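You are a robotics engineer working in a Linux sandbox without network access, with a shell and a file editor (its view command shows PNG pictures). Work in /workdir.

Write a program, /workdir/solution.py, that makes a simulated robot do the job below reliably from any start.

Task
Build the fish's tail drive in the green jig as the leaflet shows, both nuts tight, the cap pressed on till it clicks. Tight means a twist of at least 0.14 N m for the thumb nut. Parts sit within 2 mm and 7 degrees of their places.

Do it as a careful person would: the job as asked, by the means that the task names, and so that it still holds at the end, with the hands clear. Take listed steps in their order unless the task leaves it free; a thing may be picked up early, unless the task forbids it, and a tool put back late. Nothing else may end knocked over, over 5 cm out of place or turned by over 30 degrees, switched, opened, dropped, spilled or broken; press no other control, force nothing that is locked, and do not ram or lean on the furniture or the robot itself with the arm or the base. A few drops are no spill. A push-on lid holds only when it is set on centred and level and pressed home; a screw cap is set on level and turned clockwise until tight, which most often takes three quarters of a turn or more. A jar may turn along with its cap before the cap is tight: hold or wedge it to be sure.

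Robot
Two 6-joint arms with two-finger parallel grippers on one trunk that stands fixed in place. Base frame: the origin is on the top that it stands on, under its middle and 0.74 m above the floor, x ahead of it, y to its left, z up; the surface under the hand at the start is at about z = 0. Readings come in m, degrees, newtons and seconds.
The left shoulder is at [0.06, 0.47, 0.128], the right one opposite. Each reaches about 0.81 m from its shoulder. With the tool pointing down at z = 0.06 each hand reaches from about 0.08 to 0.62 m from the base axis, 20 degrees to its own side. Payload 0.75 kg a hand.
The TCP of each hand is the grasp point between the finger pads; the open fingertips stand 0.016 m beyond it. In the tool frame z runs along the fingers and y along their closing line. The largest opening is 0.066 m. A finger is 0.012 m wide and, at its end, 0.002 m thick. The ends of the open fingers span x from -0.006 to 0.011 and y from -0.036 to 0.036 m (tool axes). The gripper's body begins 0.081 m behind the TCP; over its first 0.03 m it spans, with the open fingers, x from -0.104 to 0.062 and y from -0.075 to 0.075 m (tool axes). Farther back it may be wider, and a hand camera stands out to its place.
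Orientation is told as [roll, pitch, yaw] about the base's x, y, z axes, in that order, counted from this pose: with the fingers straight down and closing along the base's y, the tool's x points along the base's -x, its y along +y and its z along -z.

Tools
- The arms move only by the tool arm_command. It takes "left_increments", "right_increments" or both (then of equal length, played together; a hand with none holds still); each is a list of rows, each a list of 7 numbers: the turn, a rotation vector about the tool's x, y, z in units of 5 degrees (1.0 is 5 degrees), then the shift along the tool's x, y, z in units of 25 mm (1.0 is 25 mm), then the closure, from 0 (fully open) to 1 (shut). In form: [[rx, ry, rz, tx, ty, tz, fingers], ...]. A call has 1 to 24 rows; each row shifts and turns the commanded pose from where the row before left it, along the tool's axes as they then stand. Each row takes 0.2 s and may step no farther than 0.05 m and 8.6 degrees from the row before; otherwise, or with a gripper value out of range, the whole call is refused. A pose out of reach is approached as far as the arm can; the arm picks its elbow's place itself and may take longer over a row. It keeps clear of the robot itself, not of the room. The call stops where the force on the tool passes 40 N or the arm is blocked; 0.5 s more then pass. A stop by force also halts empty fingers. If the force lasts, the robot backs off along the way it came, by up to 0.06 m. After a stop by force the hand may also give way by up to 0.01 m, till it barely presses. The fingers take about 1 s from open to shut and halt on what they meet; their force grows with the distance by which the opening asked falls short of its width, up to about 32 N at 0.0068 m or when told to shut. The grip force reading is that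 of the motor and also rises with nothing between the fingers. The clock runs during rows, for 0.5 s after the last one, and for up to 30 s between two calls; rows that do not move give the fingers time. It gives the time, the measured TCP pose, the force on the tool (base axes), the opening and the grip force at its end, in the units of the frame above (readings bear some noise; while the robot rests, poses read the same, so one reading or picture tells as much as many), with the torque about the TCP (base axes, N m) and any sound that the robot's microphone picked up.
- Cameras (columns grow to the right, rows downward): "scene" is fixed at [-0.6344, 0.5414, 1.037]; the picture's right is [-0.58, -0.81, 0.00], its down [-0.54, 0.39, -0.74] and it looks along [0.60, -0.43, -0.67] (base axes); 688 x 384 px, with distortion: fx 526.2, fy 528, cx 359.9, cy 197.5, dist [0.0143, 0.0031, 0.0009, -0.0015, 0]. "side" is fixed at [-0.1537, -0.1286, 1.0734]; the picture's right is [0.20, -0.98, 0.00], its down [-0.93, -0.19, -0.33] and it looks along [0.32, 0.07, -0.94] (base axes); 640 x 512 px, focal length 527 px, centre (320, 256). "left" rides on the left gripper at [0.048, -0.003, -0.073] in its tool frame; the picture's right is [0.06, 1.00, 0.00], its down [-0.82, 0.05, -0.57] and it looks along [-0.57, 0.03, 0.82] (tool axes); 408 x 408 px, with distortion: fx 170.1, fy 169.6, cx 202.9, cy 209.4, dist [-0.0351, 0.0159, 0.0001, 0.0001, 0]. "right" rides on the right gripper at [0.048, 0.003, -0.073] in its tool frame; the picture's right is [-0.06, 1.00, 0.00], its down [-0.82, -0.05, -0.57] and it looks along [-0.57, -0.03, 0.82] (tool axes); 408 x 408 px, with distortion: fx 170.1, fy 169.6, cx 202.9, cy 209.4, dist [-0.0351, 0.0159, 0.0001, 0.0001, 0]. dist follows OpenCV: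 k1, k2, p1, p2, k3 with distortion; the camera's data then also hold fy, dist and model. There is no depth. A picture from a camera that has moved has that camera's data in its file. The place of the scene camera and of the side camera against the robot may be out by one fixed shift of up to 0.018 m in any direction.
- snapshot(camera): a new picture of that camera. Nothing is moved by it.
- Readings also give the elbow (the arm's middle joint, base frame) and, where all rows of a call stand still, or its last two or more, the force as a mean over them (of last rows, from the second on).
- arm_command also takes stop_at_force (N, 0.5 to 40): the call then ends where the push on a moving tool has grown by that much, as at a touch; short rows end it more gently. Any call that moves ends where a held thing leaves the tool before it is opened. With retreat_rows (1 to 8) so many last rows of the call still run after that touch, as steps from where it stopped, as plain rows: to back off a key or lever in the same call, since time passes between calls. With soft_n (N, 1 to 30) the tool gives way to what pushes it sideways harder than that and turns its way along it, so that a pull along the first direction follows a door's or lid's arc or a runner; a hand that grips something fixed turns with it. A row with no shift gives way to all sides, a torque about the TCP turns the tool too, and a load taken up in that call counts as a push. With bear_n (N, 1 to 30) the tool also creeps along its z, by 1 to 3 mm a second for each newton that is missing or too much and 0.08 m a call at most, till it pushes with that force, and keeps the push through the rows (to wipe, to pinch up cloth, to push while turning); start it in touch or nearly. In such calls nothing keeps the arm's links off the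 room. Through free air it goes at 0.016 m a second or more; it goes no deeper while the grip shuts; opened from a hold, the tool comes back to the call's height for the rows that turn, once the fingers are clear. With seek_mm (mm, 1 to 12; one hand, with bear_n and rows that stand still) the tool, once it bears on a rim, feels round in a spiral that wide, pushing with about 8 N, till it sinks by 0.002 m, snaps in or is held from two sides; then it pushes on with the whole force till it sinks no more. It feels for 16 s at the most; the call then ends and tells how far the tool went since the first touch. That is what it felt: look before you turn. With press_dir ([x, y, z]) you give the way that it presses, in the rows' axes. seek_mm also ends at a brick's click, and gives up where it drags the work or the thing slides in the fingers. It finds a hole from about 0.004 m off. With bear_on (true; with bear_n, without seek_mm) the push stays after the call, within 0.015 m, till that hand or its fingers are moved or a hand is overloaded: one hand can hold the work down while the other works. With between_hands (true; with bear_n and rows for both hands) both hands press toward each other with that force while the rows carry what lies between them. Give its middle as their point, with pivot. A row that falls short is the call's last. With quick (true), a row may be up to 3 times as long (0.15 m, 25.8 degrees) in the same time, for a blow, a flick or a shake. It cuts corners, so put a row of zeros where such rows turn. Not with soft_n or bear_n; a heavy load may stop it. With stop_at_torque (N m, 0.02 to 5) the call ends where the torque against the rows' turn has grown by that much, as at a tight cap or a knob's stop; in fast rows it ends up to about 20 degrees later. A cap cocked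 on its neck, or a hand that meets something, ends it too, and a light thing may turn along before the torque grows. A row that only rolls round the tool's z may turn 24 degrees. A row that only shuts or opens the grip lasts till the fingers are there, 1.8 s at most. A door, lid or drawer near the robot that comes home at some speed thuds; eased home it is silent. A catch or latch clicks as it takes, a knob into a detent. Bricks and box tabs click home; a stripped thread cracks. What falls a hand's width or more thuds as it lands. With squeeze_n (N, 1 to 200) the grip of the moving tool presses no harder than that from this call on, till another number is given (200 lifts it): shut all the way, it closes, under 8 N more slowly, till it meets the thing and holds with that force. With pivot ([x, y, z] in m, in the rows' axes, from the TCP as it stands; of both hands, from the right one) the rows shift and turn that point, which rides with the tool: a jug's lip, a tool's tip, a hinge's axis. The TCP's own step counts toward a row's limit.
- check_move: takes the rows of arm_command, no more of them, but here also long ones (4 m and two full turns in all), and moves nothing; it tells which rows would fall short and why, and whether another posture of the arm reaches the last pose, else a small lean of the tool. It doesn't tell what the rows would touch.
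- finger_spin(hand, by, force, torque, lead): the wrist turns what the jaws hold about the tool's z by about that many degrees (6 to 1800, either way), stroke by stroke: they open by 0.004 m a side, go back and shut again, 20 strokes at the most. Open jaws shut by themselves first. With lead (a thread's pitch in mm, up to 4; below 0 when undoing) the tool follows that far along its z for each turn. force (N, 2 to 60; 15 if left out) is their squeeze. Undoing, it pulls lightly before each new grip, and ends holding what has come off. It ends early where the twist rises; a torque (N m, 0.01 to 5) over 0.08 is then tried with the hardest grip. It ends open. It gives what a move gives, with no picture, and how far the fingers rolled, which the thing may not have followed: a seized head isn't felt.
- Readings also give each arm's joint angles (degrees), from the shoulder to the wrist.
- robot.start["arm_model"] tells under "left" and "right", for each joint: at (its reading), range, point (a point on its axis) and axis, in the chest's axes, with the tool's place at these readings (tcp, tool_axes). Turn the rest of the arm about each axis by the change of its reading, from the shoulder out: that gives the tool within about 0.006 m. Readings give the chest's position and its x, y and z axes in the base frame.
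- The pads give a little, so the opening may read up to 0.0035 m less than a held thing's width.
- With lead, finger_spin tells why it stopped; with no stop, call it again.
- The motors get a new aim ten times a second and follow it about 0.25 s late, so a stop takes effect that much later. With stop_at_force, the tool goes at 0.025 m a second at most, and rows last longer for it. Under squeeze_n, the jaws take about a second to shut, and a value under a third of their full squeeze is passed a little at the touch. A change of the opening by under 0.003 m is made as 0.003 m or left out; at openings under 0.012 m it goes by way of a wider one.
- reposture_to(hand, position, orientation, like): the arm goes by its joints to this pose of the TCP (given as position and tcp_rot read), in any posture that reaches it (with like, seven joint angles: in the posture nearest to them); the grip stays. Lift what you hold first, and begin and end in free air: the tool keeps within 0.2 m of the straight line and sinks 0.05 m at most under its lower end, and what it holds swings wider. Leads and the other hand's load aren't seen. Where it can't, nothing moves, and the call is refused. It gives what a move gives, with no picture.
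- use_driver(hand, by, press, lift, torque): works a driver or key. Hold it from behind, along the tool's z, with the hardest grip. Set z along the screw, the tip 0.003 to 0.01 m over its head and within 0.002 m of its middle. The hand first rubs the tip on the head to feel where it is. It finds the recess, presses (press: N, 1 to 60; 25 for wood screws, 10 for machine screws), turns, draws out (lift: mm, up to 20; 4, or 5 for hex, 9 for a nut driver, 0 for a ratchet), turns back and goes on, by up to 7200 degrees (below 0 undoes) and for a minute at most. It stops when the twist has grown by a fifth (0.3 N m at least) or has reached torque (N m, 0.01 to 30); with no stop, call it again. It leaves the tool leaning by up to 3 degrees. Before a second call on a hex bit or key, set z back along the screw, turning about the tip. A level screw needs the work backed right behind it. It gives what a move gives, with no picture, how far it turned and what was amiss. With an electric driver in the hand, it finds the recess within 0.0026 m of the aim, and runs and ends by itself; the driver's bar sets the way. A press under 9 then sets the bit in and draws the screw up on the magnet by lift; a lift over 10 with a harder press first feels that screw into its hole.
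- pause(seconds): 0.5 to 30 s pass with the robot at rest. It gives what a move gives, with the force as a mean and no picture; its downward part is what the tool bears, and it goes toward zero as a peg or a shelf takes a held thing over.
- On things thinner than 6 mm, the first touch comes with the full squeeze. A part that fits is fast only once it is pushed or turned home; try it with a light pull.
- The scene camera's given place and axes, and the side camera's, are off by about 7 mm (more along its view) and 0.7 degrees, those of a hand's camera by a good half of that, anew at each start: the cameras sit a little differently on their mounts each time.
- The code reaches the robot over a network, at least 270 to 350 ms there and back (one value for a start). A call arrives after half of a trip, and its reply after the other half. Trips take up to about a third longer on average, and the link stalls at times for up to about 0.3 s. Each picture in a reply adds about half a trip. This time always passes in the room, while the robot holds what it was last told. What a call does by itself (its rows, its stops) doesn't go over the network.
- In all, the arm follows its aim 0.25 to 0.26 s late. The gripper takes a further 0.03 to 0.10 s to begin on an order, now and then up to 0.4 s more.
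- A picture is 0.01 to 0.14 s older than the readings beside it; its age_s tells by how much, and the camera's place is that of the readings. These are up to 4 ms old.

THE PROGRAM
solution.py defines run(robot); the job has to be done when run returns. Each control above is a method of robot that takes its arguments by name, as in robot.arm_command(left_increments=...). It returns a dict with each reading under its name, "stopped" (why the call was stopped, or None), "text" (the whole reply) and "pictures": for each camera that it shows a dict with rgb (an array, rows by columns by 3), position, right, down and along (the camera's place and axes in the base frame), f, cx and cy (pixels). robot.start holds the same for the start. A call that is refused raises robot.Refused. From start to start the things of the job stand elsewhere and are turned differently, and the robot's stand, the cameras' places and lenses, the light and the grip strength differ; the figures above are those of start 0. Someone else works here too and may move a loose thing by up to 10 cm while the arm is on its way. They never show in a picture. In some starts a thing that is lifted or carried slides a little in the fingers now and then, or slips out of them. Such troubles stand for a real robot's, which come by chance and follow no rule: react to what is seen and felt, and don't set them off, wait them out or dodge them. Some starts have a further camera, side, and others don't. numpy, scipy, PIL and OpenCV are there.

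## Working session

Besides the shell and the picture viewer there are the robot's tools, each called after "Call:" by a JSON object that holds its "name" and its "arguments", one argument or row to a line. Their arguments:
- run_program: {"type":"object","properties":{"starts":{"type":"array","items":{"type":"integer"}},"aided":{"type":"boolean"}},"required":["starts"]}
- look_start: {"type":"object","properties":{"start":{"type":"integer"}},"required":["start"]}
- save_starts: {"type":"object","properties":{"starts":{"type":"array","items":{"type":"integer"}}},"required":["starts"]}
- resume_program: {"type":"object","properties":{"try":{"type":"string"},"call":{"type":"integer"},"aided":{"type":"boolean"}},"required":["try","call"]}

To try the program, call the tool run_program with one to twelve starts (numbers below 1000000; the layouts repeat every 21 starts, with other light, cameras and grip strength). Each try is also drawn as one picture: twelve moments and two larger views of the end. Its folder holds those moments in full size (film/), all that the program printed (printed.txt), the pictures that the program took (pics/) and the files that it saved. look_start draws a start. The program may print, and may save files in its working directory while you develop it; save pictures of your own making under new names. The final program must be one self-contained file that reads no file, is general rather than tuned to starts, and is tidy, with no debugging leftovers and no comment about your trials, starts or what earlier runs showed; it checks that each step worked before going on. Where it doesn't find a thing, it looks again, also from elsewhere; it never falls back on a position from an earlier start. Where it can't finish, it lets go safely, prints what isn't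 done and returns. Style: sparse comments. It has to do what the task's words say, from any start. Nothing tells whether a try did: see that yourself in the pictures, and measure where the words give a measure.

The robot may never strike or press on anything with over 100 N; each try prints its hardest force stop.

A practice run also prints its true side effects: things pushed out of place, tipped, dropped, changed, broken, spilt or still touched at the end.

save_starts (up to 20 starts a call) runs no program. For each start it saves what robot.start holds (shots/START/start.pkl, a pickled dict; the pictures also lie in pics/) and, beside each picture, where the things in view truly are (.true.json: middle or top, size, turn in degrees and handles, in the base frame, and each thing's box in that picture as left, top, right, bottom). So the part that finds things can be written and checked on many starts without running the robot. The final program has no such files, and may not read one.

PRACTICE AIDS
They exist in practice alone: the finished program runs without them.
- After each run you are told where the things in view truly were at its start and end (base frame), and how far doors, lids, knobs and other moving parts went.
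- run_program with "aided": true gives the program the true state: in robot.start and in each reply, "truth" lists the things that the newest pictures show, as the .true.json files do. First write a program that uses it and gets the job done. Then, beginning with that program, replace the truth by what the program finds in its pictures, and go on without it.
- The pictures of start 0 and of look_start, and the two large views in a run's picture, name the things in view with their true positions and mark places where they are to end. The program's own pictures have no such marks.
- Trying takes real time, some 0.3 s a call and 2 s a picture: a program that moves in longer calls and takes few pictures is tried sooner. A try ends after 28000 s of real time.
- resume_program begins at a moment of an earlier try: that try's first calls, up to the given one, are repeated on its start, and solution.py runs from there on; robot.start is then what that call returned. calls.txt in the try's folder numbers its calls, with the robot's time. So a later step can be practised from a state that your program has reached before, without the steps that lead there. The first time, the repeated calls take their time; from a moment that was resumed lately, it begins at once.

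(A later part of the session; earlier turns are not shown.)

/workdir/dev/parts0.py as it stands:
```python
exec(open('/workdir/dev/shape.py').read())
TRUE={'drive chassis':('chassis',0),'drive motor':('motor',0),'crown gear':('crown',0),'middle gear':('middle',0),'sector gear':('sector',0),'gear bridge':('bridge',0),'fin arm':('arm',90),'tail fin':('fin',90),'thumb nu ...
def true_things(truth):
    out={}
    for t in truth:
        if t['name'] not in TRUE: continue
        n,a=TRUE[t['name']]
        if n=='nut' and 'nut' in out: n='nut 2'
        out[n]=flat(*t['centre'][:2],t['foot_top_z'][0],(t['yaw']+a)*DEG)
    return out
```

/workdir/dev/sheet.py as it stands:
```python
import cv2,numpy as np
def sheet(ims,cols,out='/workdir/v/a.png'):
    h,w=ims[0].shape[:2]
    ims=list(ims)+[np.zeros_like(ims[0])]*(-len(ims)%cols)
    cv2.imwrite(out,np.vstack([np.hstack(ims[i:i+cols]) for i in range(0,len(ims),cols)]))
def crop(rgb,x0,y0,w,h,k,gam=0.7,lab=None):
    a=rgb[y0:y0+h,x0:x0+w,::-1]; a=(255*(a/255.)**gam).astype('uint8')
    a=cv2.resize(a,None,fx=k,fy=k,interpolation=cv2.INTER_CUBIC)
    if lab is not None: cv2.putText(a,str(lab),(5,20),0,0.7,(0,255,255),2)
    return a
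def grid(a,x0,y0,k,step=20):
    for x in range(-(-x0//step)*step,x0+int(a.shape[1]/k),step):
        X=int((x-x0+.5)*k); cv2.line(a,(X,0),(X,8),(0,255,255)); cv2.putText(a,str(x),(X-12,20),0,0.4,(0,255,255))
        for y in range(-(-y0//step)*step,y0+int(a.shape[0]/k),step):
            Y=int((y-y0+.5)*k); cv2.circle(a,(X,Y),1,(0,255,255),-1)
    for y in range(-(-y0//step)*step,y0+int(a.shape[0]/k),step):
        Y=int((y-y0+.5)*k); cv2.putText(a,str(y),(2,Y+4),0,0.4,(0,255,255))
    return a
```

```bash
cd /workdir; wc -l src/*.py dev/*.py solution.py; cat solution.py; cat dev/lib.py; cat dev/trace.py; cat dev/harness.py
```

```text
    84 src/a_geom.py
   107 src/b_mesh.py
   196 src/c_parts.py
   245 src/d_fit.py
   136 src/e_search.py
    81 src/f_chain.py
   203 src/g_arm.py
   196 src/h_sight.py
   144 src/i_space.py
   109 src/j_survey.py
   147 src/k_find.py
   109 src/l_plan.py
   328 src/m_build.py
   151 src/n_fasten.py
    18 dev/an1.py
    12 dev/an2.py
    16 dev/an3.py
     9 dev/an4.py
    10 dev/an5.py
    17 dev/an6.py
    32 dev/b1.py
    16 dev/b2.py
    16 dev/b3.py
    49 dev/bundle.py
    17 dev/c1.py
    40 dev/c2.py
     9 dev/crops.py
    46 dev/data.py
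    29 dev/data2.py
   147 dev/exp1.py
    15 dev/f2.py
    12 dev/f3.py
     8 dev/f_chassis.py
    11 dev/f_jig.py
    16 dev/f_small.py
    12 dev/g1.py
   197 dev/g_arm_old.py
    53 dev/harness.py
     8 dev/k1.py
    11 dev/k2.py
    17 dev/k3.py
    31 dev/kin.py
    19 dev/lib.py
   108 dev/models0.py
    10 dev/mos.py
    10 dev/ov.py
    17 dev/p1.py
     9 dev/p2.py
    17 dev/p3.py
     8 dev/p4.py
    25 dev/p5.py
    26 dev/p6.py
     4 dev/p7.py
    10 dev/parts0.py
    14 dev/plot.py
    27 dev/s035.py
    54 dev/shape.py
    18 dev/sheet.py
    15 dev/sv.py
    11 dev/t1.py
    13 dev/t10.py
     7 dev/t11.py
    11 dev/t2.py
     4 dev/t3.py
    31 dev/t4.py
    22 dev/t5.py
    14 dev/t6.py
    27 dev/t7.py
    13 dev/t8.py
    18 dev/t9.py
     7 dev/t_find1.py
    14 dev/t_find2.py
    10 dev/t_find3.py
    14 dev/t_plan.py
    66 dev/trace.py
     5 dev/v1.py
    13 dev/v2.py
     7 dev/v3.py
    34 dev/x0.py
     4 solution.py
  3846 total
exec(open('/workdir/dev/trace.py').read())
def run(robot):
    job=Fitter(Spy(robot))
    guarded(job,job.build)
import glob,pickle,sys,time,inspect
sys.path.insert(0,'/workdir/dev')
from sheet import *
for _f in sorted(glob.glob('/workdir/src/*.py')): exec(compile(open(_f).read(),_f,'exec'))
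np.set_printoptions(precision=2,suppress=True,linewidth=200)
def snaps(run): return [l for l in pickle.load(open(sorted(glob.glob('/workdir/runs/%s*/log.pkl'%run))[0],'rb'))['log'] if l['tag']=='snap']
def truth_pose(l,name,near=None):
    c=[t for t in l['truth'] if t['name']==name]
    if near is not None: c.sort(key=lambda t:norm(np.array(t['centre'][:2])-near))
    t=c[0]; return flat(t['centre'][0],t['centre'][1],t['foot_top_z'][0],t['yaw']*DEG)
def overlay(view,bodies,window,k=4,gam=0.6,lab=None,alpha=0.6):
    x0,y0,w,h=window
    a=crop(view.rgb.clip(0,255),x0,y0,w,h,k,gam,lab)
    quads=np.concatenate([apply(T,m.faces) for m,T in bodies])
    idx,_=raster(view,quads,window,k)
    labs=np.r_[0,np.concatenate([1+1000*i+np.argmax(m.shading>0.999,1) for i,(m,T) in enumerate(bodies)])][idx]
    e=np.zeros(idx.shape,bool); e[:,:-1]|=labs[:,:-1]!=labs[:,1:]; e[:-1]|=labs[:-1]!=labs[1:]
    a[e]=(a[e]*(1-alpha)+alpha*np.array([0,255,255])).astype('uint8')
    return a
# tracing wrappers for the build layer
exec(open('/workdir/dev/harness.py').read())
import functools,traceback
TR=open('trace.txt','w')
def P(*a): print('[%d]'%CALLS[0],*a,file=TR,flush=True)
def truth_of(job,name,near):
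    c=[t for t in (job.rig.robot.truth or []) if TRUE.get(t['name'],[0])[0]==kind(name)]
    if not c: return ''
    t=min(c,key=lambda t:norm(np.array(t['centre'][:2])-near[:2,3]))
    return 'TRUTH %s yaw %.1f tilt %.1f z %s'%(np.array(t['centre'][:2])*1e3,t['yaw']+TRUE[t['name']][1],t['tilt'],np.array(t['foot_top_z'])*1e3)
def pz(T): return '%s yaw %.1f tilt %.1f'%(T[:3,3]*1e3,yaw_of(T)/DEG,tilt_of(T)/DEG)
def hook(cls,name,after=None,before=None):
    f=getattr(cls,name)
    def g(self,*a,**k):
        b=before(self,*a,**k) if before else None
        r=f(self,*a,**k)
        if after: after(self,r,b,*a,**k)
        return r
    setattr(cls,name,g)
_S=Sighting.__init__; SIGHTS=[]
def _init(self,*a,**k): _S(self,*a,**k); SIGHTS.append(self); del SIGHTS[:-12]
Sighting.__init__=_init
def _loose(job,s,b,arm,name,reach):
    if s: draw(s); P(' loose',name,'pic',s.view.n,'share %.2f'%s.share(),'moved',untwist(inv(b)@job.things[name])*U,pz(job.things[name]),truth_of(job,name,b))
    else: P(' loose',name,'NOT SEEN pic',len(LOG)-1,truth_of(job,name,b))
hook(Picker,'sight_loose',_loose,lambda job,arm,name,reach:job.things[name])
hook(Planner,'plan',lambda job,r,b,name:P('plan',name,'cost %.1f'%r[0],r[1] and r[1].hand,'yaw %.0f lean %.0f'%(r[2]/DEG,r[3]/DEG)))
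def _pick(job,arm,b,name):
    s=HELD[0]; draw(s); P(' held',name,'pic',s.view.n,'share %.2f'%s.share(),'change',s.x[7:13]*U,'gap %.1f'%(arm.gap*1e3),truth_of(job,name,arm.tool))
hook(Picker,'pick',_pick)
HELD=[None]
def _slid(job,r,b,s):
    HELD[0]=s; best=[t for t in SIGHTS[-8:] if t.shot.last is not None and t.shot.last.scale==1]
    if best: P('   %s'%('SLID' if r is not None else 'wide'),'%.2f -> %.2f'%(SIGHTS[-9].share(),best[-1].share()),untwist(shift(-PAD,0,.004-TIP)@best[-1].placed(0)@inv(s.placed(0))@shift(PAD,0,TIP-.004))*U)
hook(Picker,'slid',_slid)
def _works(job,r,b,view,first,name):
    arm=view.arm; s,seat=r; draw(s); P(' works',name,'pic',s.view.n,'shares',np.array([s.share(k) for k in range(len(s.bodies))]),'tool',s.x[:6]*U,'first',s.x[7:14]*np.r_[U,1e3],'off',untwist(inv(seat)@(arm.tool@s.placed(0) if first.held else s.seen(0)))*U)
hook(Builder,'sight_works',_works)
def _offset(job,r,b,arm,seat): P('   offset',np.array(r)*1e3,'xy',((arm.tool@arm.load[1])[:2,3]-seat[:2,3])*1e3,'F',arm.force)
hook(Builder,'offset',_offset)
hook(Builder,'wiggle',None,lambda job,*a:P('   WIGGLE'))
hook(Builder,'back_off',None,lambda job,*a:P('   BACK OFF'))
hook(Arm,'feel',lambda arm,r,b,**k:P('   SEEK',(arm.rig.reply['stopped'] or '')[:90]))
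hook(Arm,'roll',lambda arm,r,b,angle,step,**k:P('   roll %.0f ->%.1f twist %.2f'%(angle/DEG,arm.q[5]*arm.chain.clockwise/DEG,arm.twist),'' if r else arm.rig.reply['stopped'][:60]) if angle>13*DEG or abs(arm.twist)>.075 else None)
hook(Builder,'check',lambda job,r,b,arm,name,rise=0:P(' CHECK',name,r,truth_of(job,name,job.seat(name))))
hook(Picker,'hunt',lambda job,r,b,arm,name:P(' HUNT',name,pz(job.things[name]),truth_of(job,name,job.things[name])))
def _note(tag):
    def f(job,name=''): NOTE[0]=tag+' '+name; P('====',NOTE[0],'t=%.0f'%job.rig.robot.time,'cpu %.0f'%time.process_time())
    return f
hook(Builder,'install',lambda job,r,b,name:save_state(job,name.replace(' ','')),_note('install'))
hook(Fitter,'tighten',lambda job,r,b,name:save_state(job,'tight'+name[-1]),_note('tighten'))
hook(Fitter,'press_cap',lambda job,r,b:save_state(job,'pressed'),_note('press'))
hook(Finder,'take_stock',lambda job,r,b:(save_state(job,'stock'),P('missing',[n for n in LOOSE if n not in job.things])))
_call=Rig.call
def call(self,control,**k):
    r=_call(self,control,**k)
    if r.get('heard') or r['stopped']: P('   !!',r.get('heard') or '',(r['stopped'] or '')[:160])
    return r
Rig.call=call
_print=print
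def guarded(job,f):
    try: f()
    except BaseException as e:
        P('END',traceback.format_exc()); _print('FAILED at',NOTE[0],repr(e)[:200])
    else: P('END ok'); _print('finished')
    finally: dump(job)
# dev logging around the real code
exec(open('/workdir/dev/lib.py').read()); exec(open('/workdir/dev/parts0.py').read())
U=np.r_[[1e3]*3,[1/DEG]*3]
LOG=[]; NOTE=['']; CALLS=[0]
class Spy:
    def __init__(s,robot): s.r=robot; s.start=robot.start; s.Refused=robot.Refused; s.truth=robot.start.get('truth'); s.time=robot.start['time']
    def __getattr__(s,name):
        f=getattr(s.r,name)
        def call(**kw):
            CALLS[0]+=1
            r=f(**kw)
            if name=='snapshot': s.picture=r['pictures'][kw['camera']]; s.truth=r.get('truth') or s.truth
            s.time=r.get('time',s.time)
            return r
        return call
_look=look
def look(arm):
    v=_look(arm); r=arm.rig.robot; v.n=len(LOG)
    LOG.append(dict(pic=r.picture,hand=arm.hand,q=arm.q,gap=arm.gap,truth=r.truth,note=NOTE[0],call=CALLS[0],load=arm.load)); return v
def draw(s,name=None,k=2):
    v=s.view; a=overlay(v,list(zip(s.meshes,s.poses(s.x))),(0,0,408,408),k,0.7,'%d %s'%(v.n,NOTE[0]),0.45)
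    cv2.imwrite(name or 'ov_%03d.jpg'%v.n,a)
def dump(job):
    pickle.dump(dict(log=LOG,moves=MOVES,start=job.rig.robot.start,arms={a.hand:dict(errors=a.errors,mount=a.mount,blur=a.blur,table=a.table) for a in job.arms},things=job.things),open('log.pkl','wb'))
def save_state(job,name):
    c=job.calibration
    st=dict(arms=[{k:v for k,v in vars(a).items() if k!='rig'} for a in job.arms],
            job={k:v for k,v in vars(job).items() if k not in('rig','arms','views','calibration') and not callable(v)},
            cal={**{k:v for k,v in vars(c).items() if k not in('arms','records')},'records':{k:(v[0].hand,*v[1:]) for k,v in c.records.items()}})
    for a in st['arms']: a['chain']=vars(a['chain'])
    st['start']=job.rig.robot.start; st['call']=CALLS[0]
    pickle.dump(st,open('state_%s.pkl'%name,'wb')); globals().get('P',print)('STATE',name,'call',CALLS[0],'t=%.0f'%job.rig.robot.time)
def load_state(job,path):
    st=pickle.load(open(path,'rb'))
    for a,d in zip(job.arms,st['arms']):
        d=dict(d); vars(a.chain).update(d.pop('chain')); vars(a).update(d); a.take(job.rig.robot.start)
    vars(job).update(st['job']); c=job.calibration=Calibration(job.arms,st['cal']['first']); vars(c).update(st['cal'])
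    c.records={k:(job.arms[v[0]=='right'],*v[1:]) for k,v in c.records.items()}
def resume(robot,run,name,cls=None):
    import os
    d=sorted(glob.glob('/workdir/runs/%s*'%run))[0]; spy=Spy.__new__(Spy); spy.r=robot; spy.Refused=robot.Refused; spy.time=0
    st=pickle.load(open(d+'/state_%s.pkl'%name,'rb'))
    spy.start=dict(st.get('start') or pickle.load(open(d+'/log.pkl','rb'))['start']); spy.truth=spy.start.get('truth')
    CALLS[0]=st.get('call',55)
    r=spy.pause(seconds=.5); spy.start.update({k:v for k,v in r.items() if k not in('pictures','truth','arm_model')})
    job=(cls or Table)(spy); load_state(job,d+'/state_%s.pkl'%name); return job
MOVES=[]
_send=Arm.send
def send(self,aims,**kw):
    q0=self.q
    try: _send(self,aims,**kw)
    finally: MOVES.append(dict(hand=self.hand,aims=np.array(aims),q0=q0,q=self.q,force=self.force,note=NOTE[0],call=CALLS[0],torque=self.rig.reply.get(self.hand+'_moment')))
Arm.send=send
```

```bash
cd /workdir; cat src/a_geom.py src/b_mesh.py src/c_parts.py
```

```text
"""Builds the fish's tail drive in the green jig.

Every part is located by fitting a rendered model to pictures of the hand cameras. The same
fits calibrate the arms, and tell after each step whether the part has gone home.
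"""
import copy

import cv2
import numpy as np
from scipy import sparse
from scipy.linalg import block_diag
from scipy.spatial.transform import Rotation

MM = 0.001
DEG = np.pi / 180
DOWN = np.diag([-1.0, 1.0, -1.0])
UP = np.array([0.0, 0.0, 1.0])


# ---------------------------------------------------------------- geometry

def turn(v):
    return cv2.Rodrigues(np.asarray(v, float))[0]


def turn_vector(R):
    return Rotation.from_matrix(R).as_rotvec()


def spin(angle):
    return turn([0, 0, angle])


def pose(R=None, p=(0, 0, 0)):
    T = np.eye(4)
    if R is not None:
        T[:3, :3] = R
    T[:3, 3] = p
    return T


def shift(x=0.0, y=0.0, z=0.0):
    return pose(None, (x, y, z))


def flat(x, y, z, yaw):
    return pose(spin(yaw), (x, y, z))


def inv(T):
    return pose(T[:3, :3].T, -T[:3, :3].T @ T[:3, 3])


def twist(v):
    return pose(turn(v[3:6]), v[:3])


def untwist(T):
    return np.r_[T[:3, 3], turn_vector(T[:3, :3])]


def apply(T, points):
    return np.asarray(points, float) @ T[:3, :3].T + T[:3, 3]


def yaw_of(T):
    return np.arctan2(T[1, 0] - T[0, 1], T[0, 0] + T[1, 1])


def tilt_of(T):
    return np.arccos(np.clip(T[2, 2], -1, 1))


def wrap(angle, period=2 * np.pi):
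    return (angle + period / 2) % period - period / 2


def norm(v):
    return float(np.linalg.norm(v))


def jacobian(function, x, step=1e-6):
    base = function(x)
    return base, np.stack([(function(x + step * e) - base) / step for e in np.eye(len(x))], -1)


# ---------------------------------------------------------------- meshes (sizes in mm)

class Mesh:
    """Quads, each with shading terms whose colours are fitted to the picture."""

    def __init__(self, paint):
        self.paint = paint
        self.faces, self.terms, self.paints = [], [], []

    def quad(self, group, corners, smooth=False):
        v = np.array(corners, float)
        n = np.cross(v[2] - v[0], v[3] - v[1])
        if norm(n) < 1e-9:
            return
        n /= norm(n)
        if smooth and abs(n[2]) < 0.95:
            terms = {(group, 'side'): 1.0, (group, 'x'): n[0], (group, 'y'): n[1]}
        else:
            terms = {(group, *np.round(n * 1.4).astype(int).tolist()): 1.0}
        self.faces.append(v * MM)
        self.terms.append(terms)
        self.paints.append(self.paint)

    def band(self, group, lower, upper, smooth=False):
        for i in range(len(lower)):
            j = (i + 1) % len(lower)
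            self.quad(group, [lower[i], lower[j], upper[j], upper[i]], smooth)

    def lid(self, group, loop):
        for i in range(1, len(loop) - 1, 2):
            self.quad(group, [loop[0], loop[i], loop[i + 1], loop[min(i + 2, len(loop) - 1)]])

    def loft(self, group, loops, smooth=False):
        for lower, upper in zip(loops, loops[1:]):
            self.band(group, lower, upper, smooth)
        self.lid(group, loops[-1])
        self.lid(group, loops[0][::-1])

    def box(self, group, x0, x1, y0, y1, z0, z1):
        (x0, x1), (y0, y1) = sorted((x0, x1)), sorted((y0, y1))
        outline = [(x0, y0), (x1, y0), (x1, y1), (x0, y1)]
        self.loft(group, [lift(outline, z0), lift(outline, z1)])

    def lathe(self, group, x, y, profile, n=16):
        self.loft(group, [lift(circle(r, n, x, y), z) for r, z in profile], True)

    def ring(self, group, outer, inner, z0, z1, smooth=True, walls=True):
        if walls:
            self.band(group, lift(outer, z0), lift(outer, z1), smooth)
        self.band(group, lift(outer, z1), lift(inner, z1))
        self.band(group + ' bore', lift(inner, z1), lift(inner, z0), smooth)
        self.band(group, lift(inner, z0), lift(outer, z0))

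    def pierced(self, group, length, width, height, holes):
        """A bar along x; each hole is (x, outline about that x)."""
        rim = [(-length / 2, -width / 2), (length / 2, -width / 2), (length / 2, width / 2), (-length / 2, width / 2)]
        self.band(group, lift(rim, 0), lift(rim, height))
        cuts = [-length / 2]
        for x, outline in holes:
            half = np.abs(outline).max() + 0.5
            cell = outline / np.abs(outline).max(1)[:, None] * [half, width / 2]
            self.ring(group, cell + [x, 0], outline + [x, 0], 0, height, len(outline) > 4, False)
            cuts += [x - half, x + half]
        cuts.append(length / 2)
        for x0, x1 in zip(cuts[::2], cuts[1::2]):
            self.quad(group, lift([(x0, -width / 2), (x1, -width / 2), (x1, width / 2), (x0, width / 2)], height))

    def finish(self):
        self.faces, self.paints = np.array(self.faces), np.array(self.paints)
        self.keys = list(dict.fromkeys(k for terms in self.terms for k in terms))
        self.shading = np.array([[terms.get(k, 0.0) for k in self.keys] for terms in self.terms], np.float32)
        _, first, group = np.unique(self.shading, axis=0, return_index=True, return_inverse=True)
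        self.alike = first[group.ravel()]
        corners = self.faces.reshape(-1, 3)
        self.low, self.high = corners.min(0), corners.max(0)
        self.points = np.unique(corners.round(4), axis=0)
        pitch = np.clip(norm(self.high - self.low) / 25, 3 * MM, 15 * MM)
        cloud = [self.points]
        for a, b, c, d in self.faces:
            u, v = (np.linspace(0, 1, int(max(norm(p - q), norm(r - s)) / pitch) + 2)[:, None]
                    for p, q, r, s in ((a, b, d, c), (a, d, b, c)))
            cloud.append(((a + u * (b - a)) * (1 - v[:, None]) + (d + u * (c - d)) * v[:, None]).reshape(-1, 3))
        cloud = np.concatenate(cloud)
        self.cloud = cloud[np.unique(np.round(cloud / pitch), axis=0, return_index=True)[1]]
        return self


def lift(outline, z):
    return np.c_[np.asarray(outline, float), np.full(len(outline), float(z))]


def circle(r, n, x=0.0, y=0.0):
    a = np.arange(n) * 2 * np.pi / n
    r = r / np.cos(np.pi / n) ** (2 / 3)
    return np.c_[x + r * np.cos(a), y + r * np.sin(a)]


def toothed(root, tip, teeth, first=0, count=None):
    steps = np.arange(first, first + (count or teeth))[:, None] + [-0.32, -0.15, 0.15, 0.32]
    a = steps.ravel() * 2 * np.pi / teeth
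    return np.tile([root, tip, tip, root], len(steps))[:, None] * np.c_[np.cos(a), np.sin(a)]


def shrunk(outline, r):
    return r * outline / np.linalg.norm(outline, axis=1)[:, None]


def finger_mesh(side):
    # height, front edge, back edge, inner face, outer face
    levels = [(-84.1, 15.4, -24.6, 10.1, 25.0), (-59.4, 19.4, -18.7, 7.55, 25.0), (-57.2, 24.4, -23.7, 7.3, 25.0),
              (-54.1, 26.7, -25.9, 7.0, 25.6), (-50.6, 27.5, -25.9, 6.63, 25.5), (-47.0, 27.3, -24.7, 6.27, 24.9),
              (-43.5, 23.4, -23.3, 5.9, 24.3), (-38.9, 19.1, -21.5, 5.44, 25.95), (15.8, 8.42, -1.57, -0.18, 1.59)]
    loops = [lift([(front, side * inner), (front, side * outer), (back, side * outer), (back, side * inner)][::side], z)
             for z, front, back, inner, outer in levels]
    m = Mesh('black')
    for i, (lower, upper) in enumerate(zip(loops, loops[1:])):
        for k in range(4):
            m.quad('inner' if k == 3 else f'rim {i}', [lower[k], lower[(k + 1) % 4], upper[(k + 1) % 4], upper[k]])
    m.lid('tip', loops[-1])
    return m.finish()


def jig_mesh():
    m = Mesh('green')
    m.box('plate', -91.6, 91.6, -37.85, 37.85, 0.5, 10)
    for s in (-1, 1):
        m.box(f'wall {s}', s * 80.9, s * 86.65, -32.65, 32.65, 10, 15.4)
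        for k in (-1, 1):
            m.box(f'wall {s}', s * 50.3, s * 80.9, k * 26.9, k * 32.65, 10, 15.4)
        m.box(f'tab {s}', s * 91.6, s * 113.7, -12.1, 12.1, 0.5, 4.6)
    m.paint = 'none'
    for s in (-1, 1):
        m.lathe(f'screw {s}', s * 103.9, 0, [(4.6, 4.6), (4.6, 7.3)])
    return m.finish()


def pin(r, z0, z1):
    return [(r, z0), (r, z1 - 0.7), (r - 0.6, z1)]


def chassis_mesh():
    m = Mesh('grey')
    m.box('plate', -80, 80, -26.05, 26.05, 0, 4)
    for k in (-1, 1):
        m.box(f'rail {k}', -29.5, 29.5, k * 26.05, k * 23.1, 4, 12.3)
        m.lathe(f'post {k}', k * 71.1, 0, [(5.5, 4), (5.5, 28.9)])
        m.lathe('stop', 47.4, k * 8.4, [(1.8, 4), (1.8, 24)], 12)
        m.box('side', -61.1, -55.2, k * 10.8, k * 13.2, 4, 10.5)
        m.box('side', -36.4, -30.5, k * 10.8, k * 13.2, 4, 10.5)
        m.box('front', -30.5, -28.1, k * 4.8, k * 13.2, 4, 11)
    m.box('back', -63.5, -61.1, -13.2, 13.2, 4, 12)
    for x, foot, top in ((-12.5, 4, 15.6), (7.5, 11, 23.6), (34.5, 18.3, 28.6)):
        if foot > 4:
            m.lathe(f'boss {x}', x, 0, [(4.2, 4), (4.2, foot)])
        m.lathe(f'pin {x}', x, 0, pin(2, foot, top), 12)
    m.paint = 'steel'
    for k in (-1, 1):
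        m.lathe(f'stud {k}', k * 71.1, 0, pin(2.8, 28.9, 46.9))
    return m.finish()


def motor_mesh():
    def along(outline, *ends):
        return [np.c_[np.full(len(outline), x), outline[:, 0], outline[:, 1] + 7.5] for x in ends]

    def can(r, half):
        a = np.arcsin(half / r) * np.linspace(-1, 1, 4)
        side = r * np.c_[np.cos(a), np.sin(a)]
        return np.r_[side, -side]

    m = Mesh('red')
    m.loft('end', along(can(9.75, 7.3), -19.25, -15.3))
    m.paint = 'steel'
    m.loft('can', along(can(9.95, 7.5), -15.3, 9.5))
    m.loft('shaft', along(circle(1, 6), 9.5, 13.5))
    m.paint = 'brass'
    m.loft('pinion', along(circle(3.08, 10), 13.5, 19))
    return m.finish()


def gear_mesh(paint, teeth, pitch, top):
    m = Mesh(paint)
    outline = toothed(pitch - 1.05, pitch + 1, teeth)
    roots = np.stack([outline[0::4], outline[3::4]], 1).reshape(-1, 2)
    m.band('teeth', lift(outline, 0), lift(outline, 4.1))
    for k in range(0, len(outline), 4):
        m.quad('wheel', lift(outline[k:k + 4], 4.1))
    m.band('wheel', lift(roots, 4.1), lift(shrunk(roots, 4), 4.1))
    m.lid('wheel', lift(circle(pitch - 1, 16), 0)[::-1])
    m.ring('pinion', circle(5.25, 16), circle(2.15, 16), 4.1, top)
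    return m.finish()


def sector_mesh():
    m = Mesh('red')
    outline, apex = -toothed(21.05, 22.9, 360 / 8.15, -4, 9), (5.7, 0)
    loop = np.r_[outline, [apex]]
    m.band('teeth', lift(loop, 0), lift(loop, 3.8))
    for k in range(0, len(outline), 4):
        m.quad('sector', lift(outline[k:k + 4], 3.8))
        m.quad('sector', lift([apex, outline[k], outline[k + 3], outline[min(k + 4, len(outline) - 1)]], 3.8))
    m.lathe('hub', 0, 0, [(6.33, 0), (6.33, 17.8)])
    m.box('tail', 0, 16.8, -2.9, 2.9, 0, 3.75)
    m.box('square', -3.97, 3.97, -3.97, 3.97, 17.8, 24.5)
    m.lathe('peg', 0, 0, pin(2.35, 24.5, 33.7), 12)
    return m.finish()


def bridge_mesh():
    m = Mesh('grey')
    m.pierced('bar', 159.8, 23.95, 5.8, [(-71.1, circle(3.3, 16)), (34.5, circle(7.05, 16)), (71.1, circle(3.3, 16))])
    return m.finish()


def rest_mesh():
    m = Mesh('wood')
    for k in (-1, 1):
        m.box(f'foot {k}', k * 57.3, k * 47.7, -24.8, 24.8, 0, 12)
    m.box('spine', -47.7, 47.7, -8, 8, 0, 11)
    return m.finish()


def nut_mesh():
    m = Mesh('brass')
    m.lathe('collar', 0, 0, [(8.4, 0), (8.4, 4.3)])
    m.band('knurl', lift(circle(10.55, 24), 4.3), lift(circle(10.55, 24), 15.8), True)
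    m.band('top', lift(circle(10.55, 24), 15.8), lift(circle(4.1, 24), 15.8))
    m.paint = 'none'
    m.band('sink', lift(circle(4.1, 24), 15.8), lift(circle(3.25, 24), 14.9), True)
    m.band('bore', lift(circle(3.25, 24), 14.9), lift(circle(3.25, 24), 0), True)
    return m.finish()


def arm_mesh():
    m = Mesh('white')
    m.pierced('bar', 90, 16.3, 8.5, [(0, 4.05 * np.array([(1, 1), (-1, 1), (-1, -1), (1, -1.0)]))])
    for k in (-1, 1):
        m.lathe(f'peg {k}', k * 37, 0, pin(2.15, 8.5, 22.5), 12)
    return m.finish()


def cap_mesh():
    m = Mesh('blue')
    m.lathe('cap', 0, 0, [(7, 0), (7, 11.3), (5.5, 12.6)], 24)
    return m.finish()


def stand_mesh():
    m = Mesh('wood')
    m.box('block', -54.8, 54.8, -29.8, 29.8, 0, 12)
    m.paint = 'none'
    for k in (-1, 1):
        m.lathe('pin', k * 37, 0, [(1.8, 12), (1.8, 24)], 8)
    return m.finish()


def fin_mesh():
    def upright(outline, y):
        return np.array([(x, y, z) for x, z in outline])

    m = Mesh('orange')
    section = [(-5.9, 20), (5.9, 20), (5.9, 29.7), (4.5, 31.1), (-4.5, 31.1), (-5.9, 29.7)]
    m.loft('bar', [np.array([(x, y, z) for y, z in section]) for x in (-43.2, 43.2)])
    foot, tip, knee = (43, 31.1), (99.4, 162.6), (47.4, 142.6)
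    half = [(0, 31.1), foot, tip, knee, (0, 133.5)]
    for k in (-1, 1):
        m.lathe(f'socket {k}', k * 37, 0, [(5.5, 0), (5.5, 20)])
        m.loft(f'rib {k}', [lift(circle(1.45, 4, k * x, 0), z) for x, z in (foot, tip)])
        outline = np.array(half) * [k, 1]
        for side in (-1, 1):
            for piece in ([0, 1, 3, 4], [1, 2, 3, 3]):
                m.quad('sail', upright(outline[piece], -0.15 * side)[::side * k])
        for edge in (outline[2:4], outline[3:5]):
            m.quad('rim', np.r_[upright(edge, 0.15), upright(edge[::-1], -0.15)][::k])
    return m.finish()


def leaflet_mesh():
    m = Mesh('white')
    m.loft('card', [np.array([(x, -96, 0), (x, 96, 0), (x, 1, 265), (x, -1, 265)]) for x in (-210, 210)])
    return m.finish()


def foot_mesh():
    m = Mesh('none')
    m.loft('plate', [lift(circle(0.95 * 113, 8) @ spin(np.pi / 8)[:2, :2], z) for z in (0, 12)])
    m.lathe('column', 0, 0, [(68, 12), (68, 150)], 14)
    return m.finish()


def post_mesh():
    m = Mesh('none')
    m.lathe('post', 0, 0, [(45, 0), (45, 30), (24, 45), (24, 560)], 14)
    return m.finish()


FINGERS = [finger_mesh(1), finger_mesh(-1)]
MESH = dict(jig=jig_mesh(), chassis=chassis_mesh(), motor=motor_mesh(), crown=gear_mesh('white', 28, 13.05, 15.9),
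            middle=gear_mesh('blue', 32, 15, 15.1), sector=sector_mesh(), bridge=bridge_mesh(), rest=rest_mesh(),
            nut=nut_mesh(), arm=arm_mesh(), cap=cap_mesh(), stand=stand_mesh(), fin=fin_mesh(), leaflet=leaflet_mesh(),
            foot=foot_mesh(), post=post_mesh())
```

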